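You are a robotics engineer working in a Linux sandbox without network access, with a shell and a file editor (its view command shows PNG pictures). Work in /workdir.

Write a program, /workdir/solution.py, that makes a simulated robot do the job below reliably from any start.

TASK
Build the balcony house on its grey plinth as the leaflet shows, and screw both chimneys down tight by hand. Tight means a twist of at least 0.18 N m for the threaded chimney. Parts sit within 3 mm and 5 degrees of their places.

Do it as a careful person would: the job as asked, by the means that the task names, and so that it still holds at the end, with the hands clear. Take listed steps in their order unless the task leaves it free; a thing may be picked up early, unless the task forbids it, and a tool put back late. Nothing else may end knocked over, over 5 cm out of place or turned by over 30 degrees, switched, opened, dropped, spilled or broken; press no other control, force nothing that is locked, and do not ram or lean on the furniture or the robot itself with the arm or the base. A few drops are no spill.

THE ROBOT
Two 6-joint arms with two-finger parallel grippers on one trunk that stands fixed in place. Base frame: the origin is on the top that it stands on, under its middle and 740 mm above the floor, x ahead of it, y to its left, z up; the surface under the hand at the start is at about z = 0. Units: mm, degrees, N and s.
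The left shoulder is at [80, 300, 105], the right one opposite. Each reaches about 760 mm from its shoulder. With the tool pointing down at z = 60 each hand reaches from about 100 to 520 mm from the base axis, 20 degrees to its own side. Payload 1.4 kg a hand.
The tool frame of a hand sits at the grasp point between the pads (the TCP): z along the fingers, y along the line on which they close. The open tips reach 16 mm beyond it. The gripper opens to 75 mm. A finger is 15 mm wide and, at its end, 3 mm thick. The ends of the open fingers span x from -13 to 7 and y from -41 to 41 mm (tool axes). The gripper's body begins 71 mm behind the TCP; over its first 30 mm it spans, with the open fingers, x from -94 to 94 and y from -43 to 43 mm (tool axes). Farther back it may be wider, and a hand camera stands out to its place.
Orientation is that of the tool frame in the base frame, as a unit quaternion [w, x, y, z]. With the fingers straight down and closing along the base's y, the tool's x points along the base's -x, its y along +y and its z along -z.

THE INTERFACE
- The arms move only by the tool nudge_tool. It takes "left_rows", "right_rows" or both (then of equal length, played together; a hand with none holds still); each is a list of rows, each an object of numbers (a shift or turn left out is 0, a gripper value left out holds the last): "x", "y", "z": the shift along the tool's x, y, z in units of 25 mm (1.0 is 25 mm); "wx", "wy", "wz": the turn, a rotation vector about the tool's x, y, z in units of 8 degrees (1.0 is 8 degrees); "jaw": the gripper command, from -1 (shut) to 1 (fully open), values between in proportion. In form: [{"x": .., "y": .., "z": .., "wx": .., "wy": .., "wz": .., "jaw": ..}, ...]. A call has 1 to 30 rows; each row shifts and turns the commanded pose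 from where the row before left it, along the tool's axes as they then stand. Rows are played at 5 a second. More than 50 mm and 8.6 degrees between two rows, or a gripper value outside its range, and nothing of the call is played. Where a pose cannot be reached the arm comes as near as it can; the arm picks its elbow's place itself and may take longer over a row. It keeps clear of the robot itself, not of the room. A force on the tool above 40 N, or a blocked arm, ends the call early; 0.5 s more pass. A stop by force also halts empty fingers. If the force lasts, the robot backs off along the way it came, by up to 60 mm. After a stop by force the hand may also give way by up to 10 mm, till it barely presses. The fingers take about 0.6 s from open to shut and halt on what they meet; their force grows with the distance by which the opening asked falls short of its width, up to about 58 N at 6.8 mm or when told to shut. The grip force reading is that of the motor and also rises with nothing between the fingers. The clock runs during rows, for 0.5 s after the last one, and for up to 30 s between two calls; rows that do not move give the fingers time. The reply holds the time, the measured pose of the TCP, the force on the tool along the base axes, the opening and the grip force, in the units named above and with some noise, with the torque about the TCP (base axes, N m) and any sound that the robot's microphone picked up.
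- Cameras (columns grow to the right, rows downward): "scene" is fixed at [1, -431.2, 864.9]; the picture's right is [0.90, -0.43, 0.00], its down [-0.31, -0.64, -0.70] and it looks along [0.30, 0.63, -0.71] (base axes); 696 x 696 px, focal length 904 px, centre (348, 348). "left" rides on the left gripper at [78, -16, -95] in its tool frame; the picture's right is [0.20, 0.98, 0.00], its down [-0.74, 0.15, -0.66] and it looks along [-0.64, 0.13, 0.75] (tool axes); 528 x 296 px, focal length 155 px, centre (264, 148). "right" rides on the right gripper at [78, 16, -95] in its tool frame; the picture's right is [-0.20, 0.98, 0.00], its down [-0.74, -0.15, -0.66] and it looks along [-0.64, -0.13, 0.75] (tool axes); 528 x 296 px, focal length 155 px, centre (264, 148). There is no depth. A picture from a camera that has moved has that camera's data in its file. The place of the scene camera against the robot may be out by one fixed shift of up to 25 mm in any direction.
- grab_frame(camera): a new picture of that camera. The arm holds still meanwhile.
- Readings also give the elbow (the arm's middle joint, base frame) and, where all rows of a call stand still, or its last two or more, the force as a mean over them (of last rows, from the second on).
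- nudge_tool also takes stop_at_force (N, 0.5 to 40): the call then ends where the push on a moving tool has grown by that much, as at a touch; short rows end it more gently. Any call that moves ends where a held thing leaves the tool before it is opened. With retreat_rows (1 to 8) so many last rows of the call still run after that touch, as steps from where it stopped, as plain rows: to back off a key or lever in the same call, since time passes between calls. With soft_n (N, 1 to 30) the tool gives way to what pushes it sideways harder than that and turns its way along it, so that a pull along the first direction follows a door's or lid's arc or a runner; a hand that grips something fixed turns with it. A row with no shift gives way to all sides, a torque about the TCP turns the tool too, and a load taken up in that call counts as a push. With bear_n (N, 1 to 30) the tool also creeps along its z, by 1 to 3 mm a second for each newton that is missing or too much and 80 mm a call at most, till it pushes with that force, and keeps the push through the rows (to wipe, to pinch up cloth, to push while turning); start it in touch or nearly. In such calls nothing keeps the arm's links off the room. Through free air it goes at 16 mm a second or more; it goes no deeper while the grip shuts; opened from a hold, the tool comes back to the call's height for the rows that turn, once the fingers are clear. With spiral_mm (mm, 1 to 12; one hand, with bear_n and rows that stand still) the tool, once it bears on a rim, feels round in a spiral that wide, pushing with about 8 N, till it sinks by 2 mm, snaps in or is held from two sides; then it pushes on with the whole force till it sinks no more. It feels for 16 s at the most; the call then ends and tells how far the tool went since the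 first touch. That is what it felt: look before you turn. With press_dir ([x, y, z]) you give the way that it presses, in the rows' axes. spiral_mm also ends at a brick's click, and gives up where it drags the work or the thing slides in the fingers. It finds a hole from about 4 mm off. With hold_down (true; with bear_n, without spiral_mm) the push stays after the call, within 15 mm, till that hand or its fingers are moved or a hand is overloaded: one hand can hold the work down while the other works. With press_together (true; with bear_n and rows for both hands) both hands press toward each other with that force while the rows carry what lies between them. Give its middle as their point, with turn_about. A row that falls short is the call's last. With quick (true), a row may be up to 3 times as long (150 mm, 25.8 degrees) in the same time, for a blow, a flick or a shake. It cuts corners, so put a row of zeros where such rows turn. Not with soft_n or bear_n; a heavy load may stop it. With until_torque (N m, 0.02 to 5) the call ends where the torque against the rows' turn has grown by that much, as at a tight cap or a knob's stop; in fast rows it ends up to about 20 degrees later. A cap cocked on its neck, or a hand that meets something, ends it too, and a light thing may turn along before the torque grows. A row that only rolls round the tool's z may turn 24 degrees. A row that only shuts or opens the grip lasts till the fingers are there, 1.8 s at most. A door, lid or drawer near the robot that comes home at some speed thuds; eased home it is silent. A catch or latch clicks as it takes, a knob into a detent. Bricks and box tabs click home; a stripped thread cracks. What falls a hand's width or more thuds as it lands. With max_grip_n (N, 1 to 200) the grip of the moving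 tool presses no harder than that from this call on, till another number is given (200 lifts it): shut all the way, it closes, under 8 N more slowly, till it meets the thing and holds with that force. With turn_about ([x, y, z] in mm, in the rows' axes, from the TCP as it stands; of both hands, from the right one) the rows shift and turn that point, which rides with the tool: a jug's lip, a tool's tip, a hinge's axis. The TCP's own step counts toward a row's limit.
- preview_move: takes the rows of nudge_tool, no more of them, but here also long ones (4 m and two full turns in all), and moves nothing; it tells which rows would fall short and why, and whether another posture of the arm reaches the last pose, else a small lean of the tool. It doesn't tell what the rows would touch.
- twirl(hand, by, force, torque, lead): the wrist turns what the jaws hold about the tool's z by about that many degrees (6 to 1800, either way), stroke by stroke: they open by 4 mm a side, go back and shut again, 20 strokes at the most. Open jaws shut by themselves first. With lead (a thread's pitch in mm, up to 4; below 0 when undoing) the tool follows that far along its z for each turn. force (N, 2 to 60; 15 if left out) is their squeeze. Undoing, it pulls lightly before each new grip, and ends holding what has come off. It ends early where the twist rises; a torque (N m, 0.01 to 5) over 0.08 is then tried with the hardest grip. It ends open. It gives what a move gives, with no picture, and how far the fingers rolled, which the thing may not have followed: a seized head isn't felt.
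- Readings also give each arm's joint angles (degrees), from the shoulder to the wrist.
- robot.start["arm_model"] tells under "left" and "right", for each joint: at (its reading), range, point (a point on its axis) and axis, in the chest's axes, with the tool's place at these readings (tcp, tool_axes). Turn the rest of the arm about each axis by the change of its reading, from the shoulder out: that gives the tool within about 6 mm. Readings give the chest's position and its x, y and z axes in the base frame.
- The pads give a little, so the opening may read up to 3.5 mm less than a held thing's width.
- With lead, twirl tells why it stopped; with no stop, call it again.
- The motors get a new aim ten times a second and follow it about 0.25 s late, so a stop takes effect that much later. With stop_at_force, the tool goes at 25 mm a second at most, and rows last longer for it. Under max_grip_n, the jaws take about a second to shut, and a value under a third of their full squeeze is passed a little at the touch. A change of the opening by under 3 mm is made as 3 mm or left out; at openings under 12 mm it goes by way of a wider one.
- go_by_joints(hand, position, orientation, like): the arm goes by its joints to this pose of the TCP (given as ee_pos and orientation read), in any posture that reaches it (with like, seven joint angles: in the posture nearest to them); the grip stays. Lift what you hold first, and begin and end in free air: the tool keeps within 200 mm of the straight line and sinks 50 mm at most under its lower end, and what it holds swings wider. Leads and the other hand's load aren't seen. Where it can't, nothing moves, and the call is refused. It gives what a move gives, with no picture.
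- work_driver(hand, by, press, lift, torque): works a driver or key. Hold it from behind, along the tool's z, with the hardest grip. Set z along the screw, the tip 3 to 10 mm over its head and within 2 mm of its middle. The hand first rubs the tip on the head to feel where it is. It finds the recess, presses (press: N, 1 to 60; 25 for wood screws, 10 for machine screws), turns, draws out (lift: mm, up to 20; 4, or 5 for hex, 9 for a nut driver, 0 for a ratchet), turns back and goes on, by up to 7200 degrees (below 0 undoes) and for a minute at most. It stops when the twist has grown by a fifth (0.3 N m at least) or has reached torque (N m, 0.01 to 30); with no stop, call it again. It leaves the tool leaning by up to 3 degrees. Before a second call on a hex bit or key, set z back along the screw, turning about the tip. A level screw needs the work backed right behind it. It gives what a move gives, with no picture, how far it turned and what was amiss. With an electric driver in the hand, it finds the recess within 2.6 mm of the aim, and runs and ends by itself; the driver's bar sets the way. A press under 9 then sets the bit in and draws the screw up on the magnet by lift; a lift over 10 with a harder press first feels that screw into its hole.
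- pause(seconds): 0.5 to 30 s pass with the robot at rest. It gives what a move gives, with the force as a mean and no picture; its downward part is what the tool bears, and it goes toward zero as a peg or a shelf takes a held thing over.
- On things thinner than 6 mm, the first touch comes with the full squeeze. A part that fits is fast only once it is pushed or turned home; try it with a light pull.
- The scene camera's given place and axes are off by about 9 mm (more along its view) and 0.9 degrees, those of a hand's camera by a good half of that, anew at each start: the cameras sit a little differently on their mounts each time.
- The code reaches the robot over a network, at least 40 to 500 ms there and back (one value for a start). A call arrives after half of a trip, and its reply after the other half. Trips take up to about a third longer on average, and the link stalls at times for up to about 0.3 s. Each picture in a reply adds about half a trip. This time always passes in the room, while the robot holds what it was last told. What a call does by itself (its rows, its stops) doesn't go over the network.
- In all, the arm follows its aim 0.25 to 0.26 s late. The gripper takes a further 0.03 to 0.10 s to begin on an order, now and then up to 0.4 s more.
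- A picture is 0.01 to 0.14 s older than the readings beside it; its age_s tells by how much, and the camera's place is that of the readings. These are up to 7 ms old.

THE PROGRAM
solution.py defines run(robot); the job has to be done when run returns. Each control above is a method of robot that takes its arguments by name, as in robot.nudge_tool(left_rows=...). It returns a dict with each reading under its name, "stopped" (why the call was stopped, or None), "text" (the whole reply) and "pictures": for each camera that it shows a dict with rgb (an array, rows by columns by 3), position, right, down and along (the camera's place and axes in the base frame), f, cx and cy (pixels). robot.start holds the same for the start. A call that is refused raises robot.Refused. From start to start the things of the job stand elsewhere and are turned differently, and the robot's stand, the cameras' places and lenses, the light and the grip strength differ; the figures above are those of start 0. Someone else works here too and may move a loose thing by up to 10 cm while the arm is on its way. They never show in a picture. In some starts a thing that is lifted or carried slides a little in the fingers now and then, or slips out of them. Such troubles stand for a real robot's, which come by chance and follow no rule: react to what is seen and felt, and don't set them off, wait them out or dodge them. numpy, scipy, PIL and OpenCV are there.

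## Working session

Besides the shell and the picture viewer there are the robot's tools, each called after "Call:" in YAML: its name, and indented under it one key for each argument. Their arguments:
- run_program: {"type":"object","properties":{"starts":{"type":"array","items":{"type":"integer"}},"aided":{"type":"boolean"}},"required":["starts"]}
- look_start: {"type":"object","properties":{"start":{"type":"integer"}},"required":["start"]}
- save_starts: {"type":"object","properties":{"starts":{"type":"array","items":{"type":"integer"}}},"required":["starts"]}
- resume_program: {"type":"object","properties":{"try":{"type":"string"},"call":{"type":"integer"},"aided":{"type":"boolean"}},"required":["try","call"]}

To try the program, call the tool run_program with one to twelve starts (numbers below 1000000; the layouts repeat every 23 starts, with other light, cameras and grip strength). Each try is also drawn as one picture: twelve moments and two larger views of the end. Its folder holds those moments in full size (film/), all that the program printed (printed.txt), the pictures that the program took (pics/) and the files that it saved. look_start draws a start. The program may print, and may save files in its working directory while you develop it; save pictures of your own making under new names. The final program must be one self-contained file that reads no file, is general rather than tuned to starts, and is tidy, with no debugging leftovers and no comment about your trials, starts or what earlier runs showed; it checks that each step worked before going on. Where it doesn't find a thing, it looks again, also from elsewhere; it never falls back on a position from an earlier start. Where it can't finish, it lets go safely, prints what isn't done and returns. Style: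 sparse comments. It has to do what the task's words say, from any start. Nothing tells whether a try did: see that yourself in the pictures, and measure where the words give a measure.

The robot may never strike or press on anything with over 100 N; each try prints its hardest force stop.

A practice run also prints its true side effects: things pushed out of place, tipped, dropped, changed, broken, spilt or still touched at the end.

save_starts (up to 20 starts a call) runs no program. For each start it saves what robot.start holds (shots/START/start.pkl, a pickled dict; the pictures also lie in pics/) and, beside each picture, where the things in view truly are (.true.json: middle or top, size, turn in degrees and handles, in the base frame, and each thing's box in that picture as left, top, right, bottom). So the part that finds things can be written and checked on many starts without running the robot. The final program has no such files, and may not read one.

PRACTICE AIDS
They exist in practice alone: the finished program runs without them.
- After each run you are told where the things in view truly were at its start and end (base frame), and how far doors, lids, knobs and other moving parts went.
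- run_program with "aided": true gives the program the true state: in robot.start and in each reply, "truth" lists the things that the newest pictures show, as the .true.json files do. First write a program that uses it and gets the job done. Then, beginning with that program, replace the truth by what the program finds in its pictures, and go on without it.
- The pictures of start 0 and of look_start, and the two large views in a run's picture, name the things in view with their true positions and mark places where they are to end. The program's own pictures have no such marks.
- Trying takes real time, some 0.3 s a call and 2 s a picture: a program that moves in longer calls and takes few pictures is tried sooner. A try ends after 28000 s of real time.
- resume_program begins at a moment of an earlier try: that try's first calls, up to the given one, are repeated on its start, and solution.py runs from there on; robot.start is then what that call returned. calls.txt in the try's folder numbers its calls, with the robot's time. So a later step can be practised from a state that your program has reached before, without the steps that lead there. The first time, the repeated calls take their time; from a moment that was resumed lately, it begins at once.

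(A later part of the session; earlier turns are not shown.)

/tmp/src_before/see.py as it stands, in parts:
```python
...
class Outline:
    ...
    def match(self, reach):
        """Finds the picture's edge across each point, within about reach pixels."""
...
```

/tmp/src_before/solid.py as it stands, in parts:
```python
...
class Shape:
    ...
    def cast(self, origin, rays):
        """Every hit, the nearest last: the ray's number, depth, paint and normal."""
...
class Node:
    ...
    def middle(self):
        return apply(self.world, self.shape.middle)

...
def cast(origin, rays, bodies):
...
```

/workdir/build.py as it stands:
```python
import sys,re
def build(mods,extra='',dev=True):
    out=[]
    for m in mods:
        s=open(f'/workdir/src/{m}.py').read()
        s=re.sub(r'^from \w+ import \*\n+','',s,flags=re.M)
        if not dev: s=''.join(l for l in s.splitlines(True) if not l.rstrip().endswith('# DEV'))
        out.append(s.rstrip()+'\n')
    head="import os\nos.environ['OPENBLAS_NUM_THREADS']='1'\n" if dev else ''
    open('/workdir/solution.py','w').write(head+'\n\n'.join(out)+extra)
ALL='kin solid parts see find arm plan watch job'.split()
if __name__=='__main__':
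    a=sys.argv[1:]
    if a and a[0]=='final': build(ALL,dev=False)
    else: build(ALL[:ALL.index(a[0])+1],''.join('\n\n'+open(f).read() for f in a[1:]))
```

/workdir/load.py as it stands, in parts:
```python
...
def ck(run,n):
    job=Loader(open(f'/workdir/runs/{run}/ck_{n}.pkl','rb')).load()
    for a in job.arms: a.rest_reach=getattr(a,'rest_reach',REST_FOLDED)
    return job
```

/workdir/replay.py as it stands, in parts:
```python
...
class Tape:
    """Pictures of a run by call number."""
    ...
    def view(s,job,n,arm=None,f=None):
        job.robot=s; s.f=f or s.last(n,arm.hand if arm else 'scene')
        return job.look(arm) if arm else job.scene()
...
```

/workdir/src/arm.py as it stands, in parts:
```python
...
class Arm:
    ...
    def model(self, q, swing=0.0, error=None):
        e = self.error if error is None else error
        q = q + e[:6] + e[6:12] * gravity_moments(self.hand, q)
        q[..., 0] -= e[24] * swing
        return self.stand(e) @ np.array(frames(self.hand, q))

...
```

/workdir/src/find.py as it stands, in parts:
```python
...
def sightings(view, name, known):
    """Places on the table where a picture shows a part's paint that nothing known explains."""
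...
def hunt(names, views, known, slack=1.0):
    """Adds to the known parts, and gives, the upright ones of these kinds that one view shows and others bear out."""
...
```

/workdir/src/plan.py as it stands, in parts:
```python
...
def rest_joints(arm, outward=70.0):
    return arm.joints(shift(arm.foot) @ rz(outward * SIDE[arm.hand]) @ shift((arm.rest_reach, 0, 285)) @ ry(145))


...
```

```bash
cd /workdir && cat src/find.py; cat t9.py
```

```text
from see import *

# ---------------------------------------------------------------- finding things

STOCK = {"plinth": 1, "roof": 1, "floor": 1, "door": 1, "shutter": 2, "door rack": 1, "peg rack": 1,
         "leaflet": 2, "upper storey": 1, "ground storey": 1, "handrail": 1, "baluster": 4, "chimney": 2}
FIXTURES = ("door rack", "peg rack", "leaflet")
SYMMETRY = {"roof": 2, "handrail": 2, "door": 2, "shutter": 2, "door rack": 2, "peg rack": 2,
            "chimney": 8, "baluster": 24}
LOOKALIKES = [("ground storey", "upper storey"), ("door rack", "peg rack")]
PANELS = ("door", "shutter")
FRONTED = ("plinth", "ground storey", "floor", "upper storey")
FACING_ROBOT = rz(-90)
RACK_FLOOR = 6.0
SIDES_DOWN = [rx(90), ry(90), rx(-90), ry(-90), rx(180)]
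TOPPLED = {"ground storey": SIDES_DOWN, "upper storey": SIDES_DOWN, "door": SIDES_DOWN[:2],
           "shutter": SIDES_DOWN[:2], "floor": [rx(188.4), rx(90)], "baluster": [rx(90)],
           "roof": [rx(221.5), rx(180), ry(90)], "handrail": [rx(90)], "chimney": [rx(85.2), rx(180)]}


def twins(name):
    """The turns that leave a part looking the same."""
    return rz(np.linspace(0, 360, SYMMETRY.get(name, 1), endpoint=False))


def bottom(name, poses):
    return (poses[..., 2, :3] @ SHAPES[name].corners.T).min(-1) + poses[..., 2, 3]


def on_table(name, poses):
    return raised(poses, -bottom(name, poses))


@functools.cache
def rests(name):
    """Poses in which a part may lie at the origin, the upright one first."""
    return on_table(name, np.array([np.eye(4), *TOPPLED.get(name, [])]))


def tipping(a, b):
    """The least turn from one direction to another, as a rotation vector."""
    return unit(np.cross(a, b)) * np.degrees(np.arccos(np.clip((a * b).sum(-1, keepdims=True), -1, 1)))


def turned_about(point, v):
    return shift(point) @ untwist(np.concatenate([0 * v, v], -1)) @ shift(-point)


class Part(Node):
    """A thing of the kit. Its base is the height that it rests at, or None if it is propped up."""

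    def __init__(self, name, T, base=0.0):
        super().__init__(T, shape=SHAPES[name])
        self.name, self.base, self.plain = name, base, False

    @property
    def racked(self):
        return self.base == RACK_FLOOR

    @property
    def upset(self):
        return bool(self.base is None or self.world[2, 2] < 0.9)

    def level(self, base):
        """The nearest pose in which the part would rest at that height."""
        T, ups = self.world, (rests(self.name)[:, None] @ twins(self.name))[..., 2, :3].reshape(-1, 3)
        T = T @ turned_about(self.shape.middle, tipping(ups[(ups @ T[2, :3]).argmax()], T[2, :3]))
        return raised(on_table(self.name, T), base)

    def off(self, T):
        return norm(apply(T, self.shape.corners) - apply(self.world, self.shape.corners)).max()

    def loosen(self, slide, swivel, rise=0.25, tilt=0.15):
        """Sets the spread round the present pose, given along and across the table."""
        R = self.world[:3, :3] ** 2
        self.put(self.T, np.sqrt(np.square([(slide, slide, rise), (tilt, tilt, swivel)]) @ R).ravel())

    def ground(self, slide, swivel):
        """As loosen, round the pose in which the part rests."""
        if self.base is None:
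            return self.loosen(slide, swivel, slide, swivel)
        self.loosen(slide, swivel)
        self.prior = self.level(self.base)

    def depth_in(self, other):
        """How deep the middles of this part's solids lie in another's."""
        p = apply(inv(other.world) @ self.world, (self.shape.low + self.shape.high) / 2)[:, None]
        return np.minimum(p - other.shape.low, other.shape.high - p).min(2).max()


def backdrop(view, rays, known):
    """How far rays go and what paint they meet, the leaflet's foot being blank."""
    depth, hit = cast(view.eye, rays, [*known, *view.robot_bodies])[:2]
    return depth, np.where((hit == PAPER) & (view.eye[2] + depth * rays[:, 2] < 22), WHITE, hit)


def sightings(view, name, known):
    """Places on the table where a picture shows a part's paint that nothing known explains."""
    shape = SHAPES[name]
    paint, step, height = shape.paint[0], max(3.0, shape.radius / 16), 16 if name == "plinth" else shape.middle[2]
    grid = lattice(np.arange(-60, 720, step), np.arange(-860, 860, step), [height])[:, :, 0]
    uv = view.project(grid)
    mass = lookup(view.paint_maps[paint], uv) / np.float32(255) * view.within(uv)
    mass[(mass < 0.4) | (norm(grid - view.eye) > min(0.15 * shape.radius, 3.2) * view.f)] = 0
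    if name.endswith("rack"):
        mass *= np.any([norm(grid - k.middle) < 130 for k in known if k.name in PANELS], 0)
    hit = backdrop(view, unit(grid[mass > 0] - view.eye), known)[1]
    mass[mass > 0] *= ~np.isin(hit, (paint, ROBOT, PAPER, STEEL))
    size = 0.3 * shape.radius / step
    peak = cv2.GaussianBlur(mass, (0, 0), size) - 0.8 * cv2.GaussianBlur(mass, (0, 0), 3 * size)
    i, j = np.nonzero((peak == cv2.dilate(peak, np.ones((int(2 * size) * 2 + 1,) * 2))) & (peak > 0.08))
    return [(peak[i[k], j[k]], grid[i[k], j[k]], view) for k in np.argsort(-peak[i, j])[:7]]


def gathered(seen, radius):
    """Joins sightings of the same place: spots with their views, the likeliest first."""
    while seen:
        peaks, spots = (np.array([s[k] for s in seen]) for k in (0, 1))
        near = norm(spots[:, None] - spots) < radius
        group = near[(near @ peaks ** 2).argmax()]
        yield sorted((s[1:] for s, inside in zip(seen, group) if inside),
                     key=lambda s: norm(s[0] - s[1].eye) / s[1].f + 9 * (not best_views([s[1]], s[0], 1, 30)))
        seen = [s for s, inside in zip(seen, group) if not inside]


def guesses(matcher, name, spot, known):
    """The poses round a spot that suit one picture best."""
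    shape, view, base = SHAPES[name], matcher.view, RACK_FLOOR * (name in PANELS)
    pixels = shape.radius * view.f / norm(spot - view.eye)
    blurs = (5.0, 2.4, 1.6) if pixels > 70 else (2.4, 1.6, 1.0) if pixels > 15 else (1.6, 1.0, 1.0)
    starts, swivel = raised(rz(np.arange(0, 360 / SYMMETRY.get(name, 1), 22.5)), base), 7
    starts = shift((spot - apply_all(starts, shape.middle[None])[:, 0]) * (1, 1, 0)) @ starts
    if name == "leaflet":
        offsets = lattice((-40, 10, 60), (-90, -30, 30, 90), [-spot[2]]).reshape(-1, 3)
        starts, swivel = shift(spot + offsets) @ FACING_ROBOT, 2.5
    found = []
    for T in starts:
        part = Part(name, T, base)
        part.loosen(min(2 + shape.radius / 7, 22), swivel)
        found.append((matcher.search([part], part, part.spread, known, blurs, 400), part))
    found.sort(key=lambda f: -f[0])
    return [part for score, part in found[:3] if score > max(0.2, 0.75 * found[0][0])]


def rate(part, outlines, views, others, benefit=0.15):
    """Tells from 0 to 1 how well a part suits the pictures; None if they hardly show it."""
    edges, amount = agreement(outlines, part)
    if amount < 3 + part.shape.radius / 5:
        return None
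    colour = colour_agreement(views, part, [k for k in others if k is not part])
    part.dbg = edges, colour, amount  # DEV
    return edges * min(1.0, benefit + colour)


def judge(part, views, known, slack=1.0):
    others = [k for k in known if k is not part]
    part.loosen(6, 6, *((6, 6) if part.base is None else (0.25 * slack ** 2, 0.15 * slack)))
    merit = rate(part, align(views, [part], [part], others), views, others)
    return 0.0 if merit is None or any(part.depth_in(k) > 3.5 for k in others) else merit


def best_views(views, point, count, rim=3):
    views = [v for v in views if v.within(v.project(point), rim)
             and cast(v.eye, unit([point - v.eye]), v.robot_bodies)[0][0] > norm(point - v.eye)]
    return sorted(views, key=lambda v: norm(point - v.eye) / v.f)[:count]


def lacking(name, known):
    return STOCK[name] - sum(part.name == name for part in known)


def least_merit(name):
    return 0.3 if name == "leaflet" else 0.5


def best_reading(part, views, others, slack=1.0):
    """Tries a part as its lookalike and turned round; gives the merit and the best of them."""
    names = next((group for group in LOOKALIKES if part.name in group), [part.name])
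    turns = [np.eye(4), rx(180)][:1 + part.upset]
    if part.name == "handrail":  # alike on both sides, and nearly so one hole along
        turns = [turns[-1 if part.world[2, 2] < 0 else 0] @ shift((x, 0, 0)) for x in (0, -PEG_PITCH, PEG_PITCH)]
    if part.name not in (*SYMMETRY, "leaflet"):
        turns += [T @ rz(180) for T in turns]
    middle, rated = part.shape.middle, []
    for name, half_turn in itertools.product(names, turns):
        option = Part(name, part.world @ shift(middle) @ half_turn @ shift(-middle), part.base)
        merit = judge(option, views, others, slack)
        amount = sum(Outline(view, option, others).weight.sum() for view in views) if len(turns) > 1 else 1
        rated.append((merit * amount ** 0.5, merit, option))
    log("reading", part.name, [np.round(r[:2], 2) for r in rated], level=2)  # DEV
    first, second = (sorted(rated, key=lambda r: -r[0]) * 2)[:2]
    close = first is not second and second[0] > 0.75 * first[0]
    lead = paint_lead(views, first[2], second[2], others) if close else np.inf
    _, merit, best = second if lead < -1 / min(len(views), 3) else first
    best.plain = len(views) > 2 and abs(lead) > 1.1
    log("paint lead", lead, level=2) if close else 0  # DEV
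    return merit, best


def one_hole_along(part, views, known):
    """Whether this is the handrail, and the pictures show it a hole's distance from where it is thought to be."""
    if part.name != "handrail":
        return False
    others = [k for k in known if k is not part]
    shifted = [Part(part.name, part.world @ shift((k * PEG_PITCH, 0, 0))) for k in BOTH]
    log("one hole", [round(paint_lead(views, option, part, others), 2) for option in shifted])  # DEV
    return any(paint_lead(views, option, part, others) > 0.4 for option in shifted)


def at_rest(merit, part, views, others):
    """Takes a part as lying flat on the table or standing in its rack, if that suits the pictures as well."""
    for base in (RACK_FLOOR, 0.0) if part.name in PANELS and part.world[2, 2] > 0.9 else (0.0,):
        flat = Part(part.name, part.level(base), base)
        gap, flat.plain = part.off(flat.T), part.plain
        if gap < 2 or gap < 9 and judge(flat, views, others) > 0.92 * merit:
            return flat
    return part


def hunt(names, views, known, slack=1.0):
    """Adds to the known parts, and gives, the upright ones of these kinds that one view shows and others bear out."""
    seen, count = {name: [] for name in names if lacking(name, known)}, len(known)
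    for view, name in itertools.product(views, seen):
        seen[name] += sightings(view, name, known)
    for name, shape in ((name, SHAPES[name]) for name in seen):
        for group in itertools.islice(gathered(seen[name], 8 + shape.radius / 2), lacking(name, known) + 3):
            for spot, view in group[:2 * bool(lacking(name, known))]:
                matcher, some = Matcher(view, shape.paint[0]), list(dict.fromkeys([view] + best_views(views, spot, 5)))
                rated = [(judge(part, some[:3], known, slack), part) for part in guesses(matcher, name, spot, known)]
                merit, part = max(rated, key=lambda r: r[0], default=(0, None))
                if merit > 0.6 * least_merit(name):
                    merit, part = best_reading(part, some, known, slack)
                log("hunt", name, spot, len(group), merit, level=2)  # DEV
                if merit > least_merit(name) and lacking(part.name, known):
                    known.append(part)
                    break
    return known[count:]


# ---------------------------------------------------------------- finding a fallen part, however it lies

SKETCH_POINTS = 72


@functools.cache
def sketches(name):
    """A part's edges as seen from all round: the directions, and for each the points, tangents, weights and inner sides."""
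    part, k = Part(name, shift(300 * UP)), np.arange(140)
    cameras = shift(part.middle) @ rz(137.5 * k) @ ry(np.degrees(np.arccos(1 - (k + 0.5) / 70))) @ shift(-330 * UP)
    picture, rows = dict(rgb=np.zeros((200, 200, 3)), f=2200 / part.shape.radius ** 0.5, cx=100, cy=100), []
    for camera in cameras:
        o = Outline(View(picture, Node(camera)), part)
        some = np.resize(np.argsort(-o.weight * RANDOM.uniform(0.3, 1, len(o.weight))), SKETCH_POINTS)
        rows.append(np.c_[o.points, o.along, o.weight, o.inward][some].T)
    return -cameras[:, :3, 2], np.float32(rows)


class Clues:
    """What one picture shows of a missing part round a point: edges, and paint that nothing known explains."""

    def __init__(self, view, name, point, known):
        self.view, self.name, self.scale = view, name, view.f / norm(point - view.eye)
        uv = lattice(*(np.arange(1.5, n, 3) for n in view.size)).swapaxes(0, 1)
        depth, hit = (cv2.resize(np.float32(a).reshape(uv.shape[:2]), view.size, interpolation=cv2.INTER_NEAREST)
                      for a in backdrop(view, view.rays(uv.reshape(-1, 2)), known))
        areas = [view.paint_maps[paint] / np.float32(255) * cv2.erode(np.float32(~np.isin(hit, (paint, ROBOT, PAPER))), None)
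                 for paint in dict.fromkeys(SHAPES[name].paint) if paint != DARK]
        self.area, self.depth = sum(areas), depth
        self.field = cv2.merge([view.grain, *(cv2.Sobel(areas[0], -1, *d, scale=0.4) for d in ((1, 0), (0, 1)))])

    def votes(self, points):
        uv = self.view.project(points)
        shown = self.view.within(uv) & (norm(points - self.view.eye) < lookup(self.depth, uv, cv2.INTER_NEAREST) + 5)
        return np.array([lookup(self.area, uv) * shown, shown])

    def scores(self, poses, blur, count):
        """For each pose, the sums of edges met, of paint met and of edges in sight."""
        view, blur, out = self.view, max(1.0, blur * self.scale), []
        field = cv2.GaussianBlur(self.field, (0, 0), blur) * blur
        directions, drawings = sketches(self.name)
        middle = np.float32(SHAPES[self.name].middle)[:, None]
        for C in np.array_split(np.float32(inv(view.node.world) @ poses), len(poses) // 1500 + 1):
            drawing = drawings[((inv(C)[:, :3, 3] - middle.T) @ directions.T).argmax(1), :, :count]
            p, t = C[:, :3, :3] @ drawing[:, :3] + C[:, :3, 3:], C[:, :3, :3] @ drawing[:, 3:6]
            inner = 0.65 * p + 0.35 * (C[:, :3, :3] @ middle + C[:, :3, 3:])
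            x, within = (c[:, :2] / np.maximum(c[:, 2:], 1) for c in (p, inner))
            uv, within = (c.swapaxes(1, 2) * np.float32(view.f) + np.float32(view.centre) for c in (x, within))
            du, dv = (t[:, :2] - x * t[:, 2:]).swapaxes(0, 1)
            found, length = lookup(field, uv), du * du + dv * dv + 1e-6
            edges = ((found[..., 0] * (dv * dv - du * du) - 2 * found[..., 1] * du * dv) / length
                     + (found[..., 3] * du - found[..., 2] * dv) * drawing[:, 7] / np.sqrt(length))
            shown = view.within(uv) & (np.sqrt((p * p).sum(1)) < lookup(self.depth, uv, cv2.INTER_NEAREST) + 5)
            weight = drawing[:, 6] * shown / drawing[:, 6].sum(1, keepdims=True)
            out.append([(weight * value).sum(1) for value in (edges, lookup(self.area, within), 1)])
        return np.concatenate(out, 1)


def scatter(name, point, clues, known, duds, count=30000):
    """Random poses lying on whatever is under them, most of them where the pictures show stray paint."""
    shape, cell = SHAPES[name], 4.0
    span = np.arange(-280, 281, cell)
    grid, above = lattice(span, span, [0])[:, :, 0] + point * (1, 1, 0), point + 9000 * UP
    rays = unit(grid - above)
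    relief = (above[2] + rays[..., 2] * cast(above, rays.reshape(-1, 3), known)[0].reshape(len(span), -1)).clip(0)
    odds = 0
    for height in {round(h / 8) * 8 for h in apply_all(rests(name), shape.middle[None])[:, 0, 2]}:
        paint, shown = sum(clue.votes(grid + (relief + height)[..., None] * UP) for clue in clues)
        odds = np.maximum(odds, paint / (shown + 1))
    odds = odds * (abs(grid[..., :2] - (310, 0)) < (370, 850)).all(2)
    for dud in duds:
        odds = odds * (norm(grid - dud * (1, 1, 0)) > 10 + shape.radius / 2)
    odds = (odds ** 3 * np.exp(-(norm(grid - point) / 200) ** 2)).ravel() + 1e-9
    spots = grid.reshape(-1, 3)[RANDOM.choice(len(odds), count, p=odds / odds.sum())]
    spots += RANDOM.normal(size=(count, 3)) * (1, 1, 0) * (2 + shape.radius / 8)
    tilts = RANDOM.normal(size=(count, 3)) * RANDOM.choice((0, 0, 0, 10, 25, 70), (count, 1))
    poses = rz(RANDOM.uniform(0, 360, count)) @ RANDOM.choice(rests(name), count) @ turned_about(shape.middle, tilts)
    poses = on_table(name, shift(spots - apply_all(poses, shape.middle[None])[:, 0]) @ poses)
    lift = np.zeros(count)
    for corner in sketches(name)[1][::3, :3, 0]:
        p = poses[:, :3, :3] @ corner + poses[:, :3, 3]
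        i, j = np.rint((p - grid[0, 0])[:, :2].T / cell).astype(int).clip(0, len(span) - 1)
        lift = np.maximum(lift, relief[i, j] - p[:, 2])
    return raised(poses, lift * (np.arange(count) % 4 > 0))


def locate(name, point, views, known, duds=(), guess=None):
    """The pose round a point that suits all the pictures best: its merit and the part."""
    shape, clues = SHAPES[name], [Clues(view, name, point, known) for view in views]

    def score(poses, blur, count):
        edges, paint, shown = sum(clue.scores(poses.reshape(-1, 4, 4), blur, count) for clue in clues)
        return (edges / (shown + 1) * (0.25 + paint / (shown + 0.5))).reshape(poses.shape[:-2])

    poses, size = scatter(name, point, clues, known, duds), 1.5 + shape.radius / 9
    scores = score(poses, size, 30)
    for keep, tries, share in ((250, 24, 1), (120, 30, 0.85), (60, 50, 0.7), (30, 70, 0.5), (16, 90, 0.35), (10, 120, 0.25)):
        poses, blur = poses[np.argsort(-scores)[:keep]], share * size
        steps = RANDOM.normal(size=(2, keep, tries, 3)) * np.linspace(0, blur, tries)[:, None]
        poses = shift(steps[0]) @ poses[:, None] @ turned_about(shape.middle, steps[1] * 85 / shape.radius)
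        scores = score(poses, blur, SKETCH_POINTS)
        poses, scores = poses[np.arange(keep), scores.argmax(1)], scores.max(1)
    rated = []
    for part in [Part(name, T, None) for T in poses[np.argsort(-scores)]] + [guess] * bool(guess):
        if part is guess or len(rated) < 3 and all(norm(part.middle - other.middle) > 4 for _, other in rated):
            near = best_views(views, part.middle, 7)
            merit, part = best_reading(part, near, known)
            rated.append((float(merit * min(1, len(near) / 3 + 0.1)), part))
    log("locate", name, np.sort(scores)[::-3], [(round(m, 2), p.middle.round()) for m, p in rated], level=2)  # DEV
    return max(rated, key=lambda r: r[0])
def log(*a, level=1): pass  # DEV
def snap(*a): pass  # DEV
def record(*a): pass  # DEV
exec(open('/workdir/replay.py').read())
def log(*a,**k):
    if a[0] in('hunt',) and a[1]=='baluster' and V: print(*a)
for run in sorted(r.split('/')[-1] for p in sys.argv[1:] for r in glob.glob(f'runs/{p}*')):
    V=run=='035_start126'
    job=ck(run,0); t=Tape(run)
    n=int(re.match(r'\[(\d+)',[l for l in t.log if 'first sight' in l][0])[1])
    views=[t.view(job,1)]
    for a in job.arms: a.q=rest_joints(a); a.node.T=a.model(a.q)[-1]
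    views.append(t.view(job,n)); job.first_sight(views)
    print(run,job.missing(),'was',[l for l in t.log if 'first sight' in l][0].split('sight')[1])
```

```bash
cd /workdir && cat src/watch.py; cat src/parts.py
```

```text
from plan import *

# ---------------------------------------------------------------- looking and calibrating

HAND_VIEW_SPREAD = (0.3, 0.3, 0.3, 0.07, 0.07, 0.07)
SCENE_VIEW_SPREAD = (1.0, 1.0, 1.0, 0.03, 0.03, 0.03)
FINE = (4.0, 2.5, 1.5, 1.2)
Shot = collections.namedtuple("Shot", "view arm q swing")


def fit_mount(arm, views):
    """Finds a hand camera's place from the open fingers in the mean of its pictures."""
    picture = dict(arm.robot.start["pictures"][arm.hand], rgb=np.mean([v.rgb for v in views], 0))
    fingers = Node(shift(500 * UP), shape=hand_shape(FULLY_OPEN, 0))
    camera = Node(fingers.T @ arm.given_mount, spread=ERROR_SPREAD[12:18])
    palm = Node(fingers.T, shape=Shape([box(ROBOT, -120, 12, -80, 80, -135, -57)]))
    view = View(picture, camera, [palm])
    Matcher(view).search([fingers], camera, camera.spread)
    outlines = align([view], [fingers], [camera], reaches=(3.0, 2.0, 1.5, 1.2))
    log("mount", arm.hand, twist(inv(camera.prior) @ camera.T), agreement(outlines))  # DEV
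    if agreement(outlines)[0] > 0.5:
        arm.error[12:18] = arm.expected[12:18] = twist(inv(camera.prior) @ camera.T)
        arm.certainty[12:18, 12:18] = normal_equations(outlines, [camera], 1.5)[0]


class Watch(Room):
    """Keeps the room's model true by looking."""

    def __init__(self, robot):
        super().__init__(robot)
        self.scene_node = Node(camera_pose(robot.start["pictures"]["scene"]), spread=(14, 14, 14, 0.6, 0.6, 0.6))
        self.greys, self.hints, self.just_lost, self.surveyed = {}, [], False, False

    def scene(self):
        picture = self.robot.grab_frame(camera="scene")["pictures"]["scene"]
        node = Node(self.scene_node.T, spread=SCENE_VIEW_SPREAD)
        bodies = [MAST_BODY] + [body for arm in self.arms for body in arm.bodies()]
        return View(picture, node, bodies, self.greys.get("scene"))

    def look(self, arm):
        for _ in range(3):
            before = arm.tool
            picture = self.robot.grab_frame(camera=arm.hand)["pictures"][arm.hand]
            arm.note_pose(camera_pose(picture) @ inv(arm.given_mount))
            if apart(before, arm.tool)[0] < 0.6:
                break
            log("still moving", apart(before, arm.tool), level=2)  # DEV
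        node = Node(arm.tool @ arm.mount(), spread=HAND_VIEW_SPREAD)
        own = arm.bodies()
        bodies = [MAST_BODY, *arm.other.bodies(), *own[:3], Node(inv(arm.mount()), node, shape=own[-1].shape)]
        return View(picture, node, bodies, self.greys.get(arm.hand))

    def lookouts(self, arm, point, farthest):
        """Free postures from which a hand's camera sees a point, and the ways from the point to the camera."""
        q = RANDOM.uniform((-100, -30, 35, -10, 25, -112), (85, 50, 135, 84, 155, 112), (5000, 6))
        tools = arm.model(q)[-1]
        x, y, z = apply_all(inv(tools @ arm.mount()), point[None])[:, 0].T
        hand = apply_all(tools, hand_shape(FULLY_OPEN, 0).corners[::3])
        good = (abs(x) < 0.8 * z) & (abs(y + 0.35 * z) < 0.4 * z) & (abs(hand[..., :2] - (270, 0)) < (230, 760)).all((1, 2))
        q, out = q[good], (tools[good] @ arm.mount())[:, :3, 3] - point
        free = self.clearance(arm, q, FULLY_OPEN, self.obstacles(arm), self.unknown_height) > AMPLE - 0.1
        q, out = q[free], out[free]
        hidden = cast(point, unit(out), [p for p in self.parts if norm(p.middle - point) > 1])[0] < norm(out)
        distance = norm(out) + 150 * hidden
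        best = np.argsort(distance)[:max(6, (distance < farthest).sum())]
        return q[best], unit(out[best])

    def tour(self, arm, points, farthest, side=0 * UP):
        """Looks at each point from a posture unlike the others, and rather from a given side."""
        chosen, shots = [np.r_[arm.q, 0 * UP]], []
        for point in points:
            ways = np.hstack(self.lookouts(self.use(arm), point, farthest))
            if len(ways):
                unlike = norm((ways[:, None] - chosen) * (1, 1, 1, 1, 1, 0.5, 100, 100, 100)).min(1)
                chosen.append(ways[(unlike + 300 * ways[:, 6:] @ side).argmax()])
        chosen = [way[:6] for way in chosen[1:]]
        while chosen:
            self.travel(arm, chosen.pop(abs(np.array(chosen) - arm.q).max(1).argmin()), FULLY_OPEN)
            shots.append(Shot(self.look(arm), arm, arm.q, arm.swing))
        return shots

    def views_of(self, point, count, farthest, side=0 * UP):
        arm = min(self.arms, key=lambda arm: norm(arm.foot - point))
        return [shot.view for shot in self.tour(arm, [point] * count, farthest, side)]

    def calibrate(self, shots, scenes, reaches=(2.0, 1.2)):
        """Fits the arms' errors, the cameras and the parts to all the pictures together."""
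        def predicted(shot, error):
            return shot.arm.model(shot.q, shot.swing, error)[-1] @ shot.arm.mount(error)

        def solve(H, g):
            n, m = len(g), len(ERROR_MEAN)
            H, g = np.pad(H, (0, 2 * m)), np.pad(g, (0, 2 * m))
            own = {arm: slice(n + k * m, n + k * m + m) for k, arm in enumerate(self.arms)}
            for arm, e in own.items():
                H[e, e], g[e] = arm.certainty, arm.certainty @ (arm.error - arm.expected)
            for k, (shot, J) in enumerate(zip(shots, slopes)):
                node, v, e = shot.view.node, slice(6 * k, 6 * k + 6), own[shot.arm]
                H[e, v] = -J / node.spread ** 2
                H[v, e] = H[e, v].T
                H[e, e] -= H[e, v] @ J.T
                g[e] += H[e, v] @ twist(inv(node.prior) @ node.T)
            step = np.linalg.solve(H, g)
            for arm, e in own.items():
                arm.error = arm.error - step[e]
            for shot in shots:
                shot.view.node.prior = predicted(shot, shot.arm.error)
            return step[:n]

        slopes, nudges = [], 0.01 * np.eye(len(ERROR_MEAN))
        for shot in shots:
            prior = shot.view.node.prior = predicted(shot, shot.arm.error)
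            slopes.append(100 * twist(inv(prior) @ np.array([predicted(shot, shot.arm.error + d) for d in nudges])))
        parts = [part for part in self.parts if part.name != "leaflet"]
        for part in parts:
            part.ground(30, 20)
        outlines = align([shot.view for shot in shots] + scenes, parts,
                         [shot.view.node for shot in shots] + [self.scene_node] + parts, self.parts, reaches, solve)
        for arm in self.arms:
            arm.node.T = arm.model(arm.q, arm.swing)[-1]
        return outlines

    def place_shot(self, shot, spread):
        """Finds where a picture was taken from; tells whether the known parts fit it."""
        node = shot.view.node
        parts = [part for part in self.parts if part.name != "leaflet"]
        node.put(shot.arm.model(shot.q, shot.swing)[-1] @ shot.arm.mount(), 3 * np.array(spread))
        Matcher(shot.view).search(parts, node, spread, self.parts, count=int(300 * spread[0]))
        share, amount = agreement(align([shot.view], parts, [node], self.parts))
        log("shot", shot.arm.hand, spread[0], twist(inv(node.prior) @ node.T), round(share, 2), round(amount), level=2)  # DEV
        node.spread = np.array(HAND_VIEW_SPREAD)
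        return share > 0.52 and amount > 50

    def place_shots(self, shots, scenes):
        placed = []
        for shot in shots * 2:
            if all(shot is not other for other in placed):
                before = sum(other.arm is shot.arm for other in placed)
                mm, degrees = (13, 2.7) if before < 2 else (6, 1.5) if before < 5 else (3, 0.6)
                if self.place_shot(shot, (mm,) * 3 + (degrees,) * 3):
                    placed.append(shot)
                    if before in (1, 4):
                        self.calibrate(placed, scenes, (1.5,))
        self.calibrate(placed, scenes)
        return placed

    def first_sight(self, views):
        """Finds what the scene camera shows, and from that how it hangs over the table."""
        grey = self.greys["scene"] = commonest_grey(np.concatenate([view.table_colours() for view in views]))
        for view in views:
            view.node, view.grey = self.scene_node, grey
        for name in STOCK:
            before = len(self.parts)
            hunt([name], views, self.parts, slack=6 if before < 2 else 3 if before < 4 else 2)
            if before < len(self.parts) < 9:
                self.calibrate([], views)
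        log("first sight", len(self.parts), self.missing())  # DEV
        if len(self.parts) < 3:
            raise Setback("the kit is not in sight")

    def first_tour(self, arm):
        middles = np.array([part.middle for part in self.parts if part.name != "leaflet"])
        near = np.resize(middles[np.argsort(norm(middles - arm.foot))], (8, 3))
        shots = self.tour(arm, (near + near.mean(0)) / 2, 430)
        views = [shot.view for shot in shots]
        fit_mount(arm, views)
        grey = self.greys[arm.hand] = commonest_grey(np.concatenate([view.table_colours() for view in views]))
        for view in views:
            view.grey, view.robot_bodies[-1].T = grey, inv(arm.mount())
        return shots

    def forget(self, part):
        self.parts.remove(part)
        self.hints = [part.middle * (1, 1, 0) + 25 * UP] + self.hints[:3]
        self.just_lost = True

    def refind_house(self, views, without=None):
        """Refines where the house stands, searching ever wider if it has been moved."""
        plinth, before, tries = self.plinth, self.plinth.T, []
        bodies = [part for part in self.house() if part is not without]
        for slide, view in [(0, None), *itertools.product((6, 20, 45, 60), views[-3:])]:
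            plinth.T, views[-1].node.T = before, views[-1].node.prior
            if slide:
                Matcher(view).search(bodies, plinth, (slide, slide, 0, 0, 0, slide / 3), self.parts, (5.0, 2.4, 1.6))
            plinth.ground(2, 1.5)
            outlines = align(views, bodies, [plinth, views[-1].node], self.parts, FINE)
            tries.append((agreement(outlines)[0], plinth.T))
            doubtful = any(share < 0.68 and amount > 60 for share, amount in (agreement(outlines, None, v) for v in views))
            if max(t[0] for t in tries) > 0.6 and (len(tries) > len(views) or not doubtful):
                break
        share, plinth.T = max(tries, key=lambda t: t[0])
        log("house", twist(inv(before) @ plinth.T), np.array([t[0] for t in tries]), [np.round(agreement(outlines, None, v), 2) for v in views])  # DEV
        if share < 0.4:
            plinth.T = before
            raise Setback("the house is not to be seen in its place")

    def take_stock(self, views):
        """Forgets the loose parts whose places these pictures show empty; tells whether there were any."""
        gone = []
        for part in self.loose():
            near = [view for view in best_views(views, part.middle, 2, 12)
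                    if norm(part.middle - view.eye) < min(0.09 * part.shape.radius, 2.8) * view.f]
            copy, others = Part(part.name, part.T), [p for p in self.parts if p is not part]
            copy.loosen(3, 3)
            merit = rate(copy, align(near, [copy], [copy], others, (3.0, 1.5)), near, others)
            log("stock", part.name, part.middle, merit, copy.dbg, [v.f for v in near]) if merit is not None and merit < 0.35 else 0  # DEV
            if merit is not None and merit < 0.15:
                gone.append(part)
        for part in gone:
            self.forget(part)
        return bool(gone)

    def make_sure(self, parts, views):
        """Takes the best reading of these parts, if need be after looks at their fronts, and drops false ones."""
        rated = []
        for part in parts:
            near, others = best_views(views, part.middle, 7), [p for p in self.parts if p is not part]
            for last in (False, False, False, True):
                merit, best = best_reading(part, near, others)
                if last or best.plain or best.name not in FRONTED:
                    break
                log("unsure", part.name, part.middle)  # DEV
                more = self.views_of(best.middle, 2, 330, -best.world[:3, 1])
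                near += more
                views += more
            rated.append((merit, at_rest(merit, best, near, others) if best.base is None else best))
        self.parts = [part for part in self.parts if part not in parts]
        for merit, part in sorted(rated, key=lambda r: -r[0]):
            if merit > 0.8 * least_merit(part.name) and lacking(part.name, self.parts):
                self.parts.append(part)

    def track_down(self, name, point, views, duds):
        """Takes a closer look at what may be a missing part; tells whether there was anything to look at."""
        merit, part = locate(name, point, views, self.parts, duds)
        log("sighted", name, merit, part.middle, part.world[2, :3])  # DEV
        if merit < 0.22:
            return False
        self.parts += [part] * (merit > 0.5)
        try:
            views += self.views_of(part.middle, 4, 150 + part.shape.radius)
        finally:
            self.parts = [p for p in self.parts if p is not part]
        merit, part = locate(name, part.middle, best_views(views, part.middle, 7) or views[-1:], self.parts, duds, part)
        if merit > least_merit(name):
            self.parts.append(part)
            self.make_sure([part], views)
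            part = self.parts[-1]  # DEV
        else:
            duds.append(part.middle)
        log("located", name, merit, part.middle, part.world[2, :3], part.base, getattr(part, "dbg", 0))  # DEV
        snap("located" + name, views[-4:], [Outline(v, part, self.parts) for v in views[-4:]]); keep_views(self, views)  # DEV
        return True

    def search(self, needed=STOCK):
        """Looks for missing parts where they were last, then all over the table for needed or bulky ones."""
        middle = np.mean(self.hints or [part.middle for part in self.parts], 0)
        grid = sorted(lattice((170, 430), np.arange(-600, 601, 300), [25]).reshape(-1, 3), key=lambda p: norm(p - middle))
        duds, keen = collections.defaultdict(list), 2 * len(self.hints) * self.just_lost
        for k, point in enumerate(self.hints * 2 + grid):
            if not any(k < keen or name in needed or SHAPES[name].radius > 40 for name in set(self.missing()) - set(FIXTURES)):
                break
            views = self.views_of(point, 5, 360)
            for arm in self.arms:
                self.park(arm)
            views.append(self.scene())
            if k < keen and self.named("plinth"):
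                with contextlib.suppress(Setback):
                    self.refind_house(views)
                self.take_stock(views)
            else:
                self.make_sure(hunt(self.missing(), views, self.parts), views)
            for name in (name for name in self.missing() if name in TOPPLED):
                for _ in range(lacking(name, self.parts) + 1):
                    if not lacking(name, self.parts) or not self.track_down(name, point, views, duds[name]):
                        break
            log("searched", point, self.missing())  # DEV
        self.just_lost = False
        if set(self.missing()) <= set(FIXTURES):
            self.hints = []

    def keep_out_of_sight(self, arm):
        """Lets a parked arm rest farther out if it hides the site from the scene camera."""
        eye = self.scene_node.T[:3, 3]
        sight = self.plinth.middle + RANDOM.uniform(-100, 100, (200, 3)) - eye
        if (cast(eye, unit(sight), arm.bodies())[0] < norm(sight)).mean() > 0.1:
            arm.rest_reach = REST_STRETCHED
        log("rest", arm.hand, arm.rest_reach)  # DEV

    def survey(self):
        """Gets the arms clear, finds the kit, and learns the errors of arms and cameras."""
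        self.parts, self.strip, scenes = [], None, [self.scene()]
        for arm in (arm for arm in self.arms if arm.tool[2, 3] < self.unknown_height):
            arm.line(raised(arm.tool, max(0, 165 - arm.tool[2, 3])), 30, opening=FULLY_OPEN)
            outward = SIDE[arm.hand] * heading(arm.tool[:3, 3] - arm.foot)
            arm.play(np.linspace(arm.q, rest_joints(arm, outward), 9)[1:])
        for arm in self.arms:
            self.park(arm)
        scenes.append(self.scene())
        self.first_sight(scenes)
        middle = np.mean([part.middle for part in self.parts], 0)
        order = sorted(self.arms, key=lambda arm: norm(arm.foot - middle))
        shots = self.place_shots([shot for arm in order for shot in self.first_tour(arm)], scenes)
        views = scenes[1:] + [shot.view for shot in shots]
        self.dev_shots = shots, scenes  # DEV
        self.make_sure(self.parts, views)
        log("reviewed", len(shots), len(self.parts), self.missing())  # DEV
        self.make_sure(hunt(self.missing(), views, self.parts), views)
        log("hunted", self.missing())  # DEV
        self.search()
        if not self.named("plinth") or not self.named("leaflet"):
            raise Setback("the plinth or the leaflet is not in sight")
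        corners = np.concatenate([apply(p.world, p.shape.corners) for p in self.loose() + [self.plinth]])
        self.strip = np.array([(40, corners[:, 1].min()), (455, corners[:, 1].max())])
        for arm in order[::-1]:
            big = sorted((p.middle for p in self.parts if 60 < p.shape.radius < 200), key=lambda p: norm(p - arm.foot))
            shots += [shot for shot in self.tour(arm, big[:6 if arm is order[0] else 3], 230)
                      if self.place_shot(shot, (2, 2, 2, 0.4, 0.4, 0.4))]
        outlines = self.calibrate(shots, scenes, (2.0, 1.4, 1.2))
        log("calibrated", len(shots), agreement(outlines), self.missing(), "rms", np.sqrt(np.mean([twist(inv(s.view.node.prior) @ s.view.node.T) ** 2 for s in shots], 0)))  # DEV
        for arm in self.arms: log(arm.hand, arm.error, level=2)  # DEV
        if agreement(outlines)[0] < 0.5:
            raise Setback("the pictures do not agree with one another")
        self.keep_out_of_sight(order[1])
        self.surveyed = True
from solid import *

# ---------------------------------------------------------------- the kit and the robot's body

PEG_PITCH = 36
PEG_X = [k * PEG_PITCH for k in (-1.5, -0.5, 0.5, 1.5)]


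def storey(height, slots, half, frame, paint):
    solids = [box(WHITE, -70, 70, -10.5, 23.3, 0, height)]
    walls = [-70] + [x + k * half for x in slots for k in BOTH] + [70]
    solids += [box(WHITE, a, b, -20, -10.5, 0, height) for a, b in zip(walls[::2], walls[1::2])]
    for x in slots:
        solids += [box(paint, x - w, x + w, *y, 0, 4.7) for w, y in ((half, (-20, -10.5)), (frame, (-23.3, -20)))]
        solids += [box(paint, x + k * frame, x + k * (frame + 8), -23.3, -20, 0, height - 0.8)
                   for k in BOTH]
    return solids + [hole(45 * k, 0.3, z, 4.2) for k in BOTH for z in (0, height)]


def panel(paint, half, pane, sill):
    return [box(paint, -half, half, -4, 4, 0, 62.8)] + [
        patch(DARK, 1.3 * k, pane * k, y, sill, 57) for k in BOTH for y in (-4, 4)]


SOLIDS = {
    "plinth": [box(STONE, -84.7, 84.7, -59.7, 59.7, 0, 19.7)]
    + [drum(STEEL, 45 * k, 28, 19.7, 212, 2.9) for k in BOTH]
    + [box(BLUE, 68 * k - 4.2, 68 * k + 4.2, -36.2, -27.8, 19.7, 90) for k in BOTH],
    "ground storey": storey(70, [0], 18.5, 15, BLUE)
    + [patch(RED, 23 * k, 70 * k, -20, 0, 20) for k in BOTH]
    + [patch(BLUE, 34.3 * k, 55.7 * k, -20, 30, 55) for k in BOTH],
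    "door": panel(GREEN, 18, 11.8, 40.2),
    "floor": [box(BROWN, -78, 78, -27.5, 47.5, 0, 6.8), box(BROWN, -78, 78, -47.5, -27.5, 0, 17.8)]
    + [hole(45 * k, 22.5, z, 4.6) for k in BOTH for z in (0, 6.8)]
    + [hole(x, -37.5, 17.8, 4.8) for x in PEG_X],
    "upper storey": storey(72, [-30, 30], 14.5, 11, RED),
    "shutter": panel(YELLOW, 14, 8.9, 43),
    "baluster": [drum(BLUE, 0, 0, *d, sides=12) for d in (
        (0, 10, 3.8), (10, 13.5, 6.3), (13.5, 19, 4.4, 6.2), (19, 29.3, 6.2, 4.4),
        (29.3, 32, 6.3), (32, 39.4, 2.9))],
    "handrail": [box(RED, -70, 70, -8, 8, 0, 10.8)] + [hole(x, 0, z, 4) for x in PEG_X for z in (0, 10.8)],
    "roof": [beam(CLAY, -88, 88, [(-46, 0), (46, 0), (46, 5), (11, 21.5), (-11, 21.5), (-46, 5)]),
             box(CLAY, -88, 88, -11, 11, 20, 36)] + [hole(45 * k, 0, z, 4) for k in BOTH for z in (0, 36)],
    "chimney": [drum(WHITE, 0, 0, *d, sides=8) for d in (
        (0, 24, 10.1), (24, 26.8, 12.1), (26.8, 30, 12.1, 5.8))] + [hole(0, 0, z, 5.4) for z in (0, 30)],
    "door rack": [box(WOOD, -85, 85, -15, 15, 0, 17.8)],
    "peg rack": [box(WOOD, -85, 85, -14, 14, 0, 15)]
    + [hole(x, 0, 15, 5) for x in (-63, -21, 21, 63)],
    "leaflet": [beam(PAPER, -210, 210, [(-96.5, 0), (-94, 0), (39, 264), (37, 265)]),
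                box(PAPER, -210, 210, -90, 96.5, 0, 1.5)],
}
SHAPES = {name: Shape(solids) for name, solids in SOLIDS.items()}

# Sections of a finger from its tip back: z, least x, inner and outer y.
FINGER = np.array([(14.6, -4.4, 0, 2.75), (3.6, -16, 0.4, 4.8), (-11.8, -29.3, 0.95, 7.6),
                   (-51.2, -63.5, 3.4, 24.2), (-62, -100, 4.1, 26)])
FINGER_FACE = 5.8
# Capsules round the arm: frame, two ends, radius.
LIMBS = [(0, (0, 0, -85), (5, 0, -30), 45), (1, (0, -16, 0), (0, 16, 0), 40),
         (1, (0, 0, 40), (0, 0, 230), 35), (2, (0, -16, 0), (0, 16, 0), 40),
         (2, (-55, -16, 20), (-55, 16, 20), 36), (2, (-52, 0, 40), (0, 0, 250), 31),
         (3, (0, -12, 0), (0, 12, 0), 34), (3, (-70, 0, 72), (0, 0, 72), 34),
         (3, (-10, 0, 20), (-10, 0, 60), 34), (5, (0, 0, 0), (0, 0, 65), 30)]
MAST = [((-12, 0, 0), (-12, 0, 35), 66), ((-15, 0, 60), (-165, 0, 580), 36),
        ((-155, 0, 600), (-145, 0, 740), 60)]


@functools.lru_cache(8)
def hand_shape(width, rim):
    half = width / 2
    solids = [box(ROBOT, -102, 8 + rim, -max(43, half + 26 + rim), max(43, half + 26 + rim), -130, -64 + rim)]
    for k in BOTH:
        rings = [np.array([(x - rim, a - rim, z), (FINGER_FACE + rim, a - rim, z),
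                           (FINGER_FACE + rim, b + rim, z), (x - rim, b + rim, z)]) + (0, half, rim)
                 for z, x, a, b in FINGER]
        solids += [(ROBOT, a * (1, k, 1), b * (1, k, 1), "sharp") for a, b in zip(rings, rings[1:])]
    return Shape(solids)


LIMB_SHAPES = {k: Shape([limb(a, b, r + 3) for j, a, b, r in LIMBS if j == k]) for k in (0, 1, 2, 3, 5)}
LIMB_SHAPES[6] = Shape([box(ROBOT, -15, 100, -36, 36, -135, -104)])
MAST_BODY = Node(np.eye(4), shape=Shape([limb(*m) for m in MAST]))
```

```bash
cd /workdir && cat replay.py load.py; sed -e "s/^for run in/def backdrop(view, rays, known): return cast(view.eye, rays, [*known, *view.robot_bodies])[:2]\nfor run in/" t9.py > t9b.py; (timeout 500 python t9b.py 035_start126 035_start129 035_start130 035_start134 | grep -v ^hunt > /tmp/a.txt &  timeout 500 python t9.py 035_start126 035_start129 035_start130 035_start134 | grep -v ^hunt > /tmp/b.txt; wait); cat /tmp/a.txt; echo; cat /tmp/b.txt
```

```text
exec(open('/workdir/load.py').read())
import glob
class Tape:
    """Pictures of a run by call number."""
    def __init__(s,run):
        s.run=run; d=f'/workdir/runs/{run}'
        grabs=[int(l.split()[0]) for l in open(d+'/calls.txt') if 'grab_frame' in l]
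        pics=sorted((f for f in glob.glob(d+'/pics/*.png') if not f.split('/')[-1].startswith('000_')),key=lambda f:int(f.split('/')[-1].split('_')[0]))
        s.ok=len(grabs)==len(pics); s.pics=dict(zip(grabs,pics)); s.log=open(d+'/log.txt').read().splitlines() if os.path.exists(d+'/log.txt') else []
    def grab_frame(s,camera):
        j=json.load(open(s.f[:-3]+'json')); j['rgb']=cv2.imread(s.f)[...,::-1].copy()
        return {'pictures':{camera:j}}
    def last(s,n,cam):
        return [f for k,f in s.pics.items() if k<=n and cam in f.split('/')[-1]][-1]
    def view(s,job,n,arm=None,f=None):
        job.robot=s; s.f=f or s.last(n,arm.hand if arm else 'scene')
        return job.look(arm) if arm else job.scene()
def snap(*a): pass
import sys,os,re; sys.path.insert(0,'/workdir')
import build
exec(''.join(re.sub(r'^from \w+ import \*\n+','',open(f'/workdir/src/{m}.py').read(),flags=8)+'\n' for m in build.ALL)+open('/workdir/dev.py').read())
def log(*a,**k): pass
def ck(run,n):
    job=Loader(open(f'/workdir/runs/{run}/ck_{n}.pkl','rb')).load()
    for a in job.arms: a.rest_reach=getattr(a,'rest_reach',REST_FOLDED)
    return job
035_start126 ['door rack', 'upper storey', 'chimney'] was  16 ['door rack', 'baluster']
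035_start129 ['door rack'] was  17 ['door rack']
035_start130 ['roof', 'door rack', 'chimney'] was  16 ['door rack', 'chimney']
035_start134 ['door rack'] was  18 ['door rack']

035_start126 ['door rack', 'upper storey', 'chimney'] was  16 ['door rack', 'baluster']
035_start129 ['door rack'] was  17 ['door rack']
035_start130 ['roof', 'door rack', 'chimney'] was  16 ['door rack', 'chimney']
035_start134 ['door rack'] was  18 ['door rack']
```

```bash
cd /workdir && cat t9b.py | sed -n 1,8p; (timeout 500 python t9b.py 035_start126 > /tmp/a.txt &  timeout 500 python t9.py 035_start126 > /tmp/b.txt; wait); cat /tmp/a.txt; echo; cat /tmp/b.txt; grep -n "hunt baluster" runs/035_start126/log.txt | head -20
```

```text
exec(open('/workdir/replay.py').read())
def log(*a,**k):
    if a[0] in('hunt',) and a[1]=='baluster' and V: print(*a)
def backdrop(view, rays, known): return cast(view.eye, rays, [*known, *view.robot_bodies])[:2]
for run in sorted(r.split('/')[-1] for p in sys.argv[1:] for r in glob.glob(f'runs/{p}*')):
    V=run=='035_start126'
    job=ck(run,0); t=Tape(run)
    n=int(re.match(r'\[(\d+)',[l for l in t.log if 'first sight' in l][0])[1])
hunt baluster [507.  148.   19.7] 2 0.814658671973122
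hunt baluster [387.   97.   19.7] 2 0.806917229730693
hunt baluster [309.   79.   19.7] 2 0.8403416509407019
hunt baluster [528.  -89.   19.7] 2 0.8380036807405671
035_start126 ['door rack', 'upper storey', 'chimney'] was  16 ['door rack', 'baluster']

hunt baluster [507.  148.   19.7] 2 0.814658671973122
hunt baluster [387.   97.   19.7] 2 0.806917229730693
hunt baluster [309.   79.   19.7] 2 0.8403416509407019
hunt baluster [528.  -89.   19.7] 2 0.8380036807405671
035_start126 ['door rack', 'upper storey', 'chimney'] was  16 ['door rack', 'baluster']
32:     hunt baluster [387.   97.   19.7] 2 0.81
34:     hunt baluster [309.   79.   19.7] 2 0.84
36:     hunt baluster [528.  -89.   19.7] 2 0.84
38:     hunt baluster [261.  550.   19.7] 2 0.34
39:     hunt baluster [273.  547.   19.7] 2 0
40:     hunt baluster [255.  469.   19.7] 1 0.04
41:     hunt baluster [438.    7.   19.7] 2 0
42:     hunt baluster [438.    7.   19.7] 2 0
91:     hunt baluster [282.  553.   19.7] 3 0.16
92:     hunt baluster [282.  568.   19.7] 3 0.19
93:     hunt baluster [396.   97.   19.7] 6 0.0
94:     hunt baluster [387.  121.   19.7] 6 0.04
95:     hunt baluster [318.   97.   19.7] 8 0.0
96:     hunt baluster [321.   76.   19.7] 8 0.0
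97:     hunt baluster [363.  136.   19.7] 2 0.0
98:     hunt baluster [366.  130.   19.7] 2 0.06
101:     hunt baluster [285.  553.   19.7] 2 0
102:     hunt baluster [294.  568.   19.7] 2 0.12
103:     hunt baluster [372.  337.   19.7] 1 0.07
104:     hunt baluster [414.  397.   19.7] 1 0
```

```bash
cd /workdir && ls runs/035_start126/ck_* | head -5; cat > t10.py <<'E'
exec(open('/workdir/replay.py').read())
run='035_start126'
cks=sorted(int(f.split('_')[-1][:-4]) for f in glob.glob(f'runs/{run}/ck_*.pkl'))
job=ck(run,cks[1]); t=Tape(run)
print([(p.name,p.middle.round()) for p in job.parts if p.name in('leaflet','baluster')])
n=int(re.match(r'\[(\d+)',[l for l in t.log if 'first sight' in l][0])[1])
for a in job.arms: a.q=rest_joints(a); a.node.T=a.model(a.q)[-1]
v=t.view(job,n)
print('new',[(round(float(s[0]),2),s[1]) for s in sightings(v,'baluster',job.parts)])
print([p.middle for p in hunt(['baluster'],[v],list(job.parts))])
def backdrop(view, rays, known): return cast(view.eye, rays, [*known, *view.robot_bodies])[:2]
print('old',[(round(float(s[0]),2),s[1]) for s in sightings(v,'baluster',job.parts)])
print([p.middle for p in hunt(['baluster'],[v],list(job.parts))])
E
timeout 300 python t10.py
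```

```text
runs/035_start126/ck_0.pkl
runs/035_start126/ck_1150.pkl
runs/035_start126/ck_1328.pkl
runs/035_start126/ck_1558.pkl
runs/035_start126/ck_191.pkl
[('baluster', array([315.,  86.,  20.])), ('baluster', array([394., 105.,  20.])), ('baluster', array([535., -81.,  20.])), ('leaflet', array([605., 184., 131.])), ('baluster', array([288., 580.,   1.]))]
new [(0.55, array([510. , 154. ,  19.7])), (0.09, array([405. , 112. ,  19.7])), (0.08, array([288. , 550. ,  19.7]))]
[]
old [(0.09, array([405. , 112. ,  19.7])), (0.08, array([288. , 550. ,  19.7]))]
[]
```

```bash
cd /workdir && python build.py job dev.py && cat cfg.json && ls STOP 2>/dev/null; df -h /workdir | tail -1; du -sh runs
```

```text
{"clock":4000}
/dev/vda        252G   17G   65G  20% /
15G	runs
```

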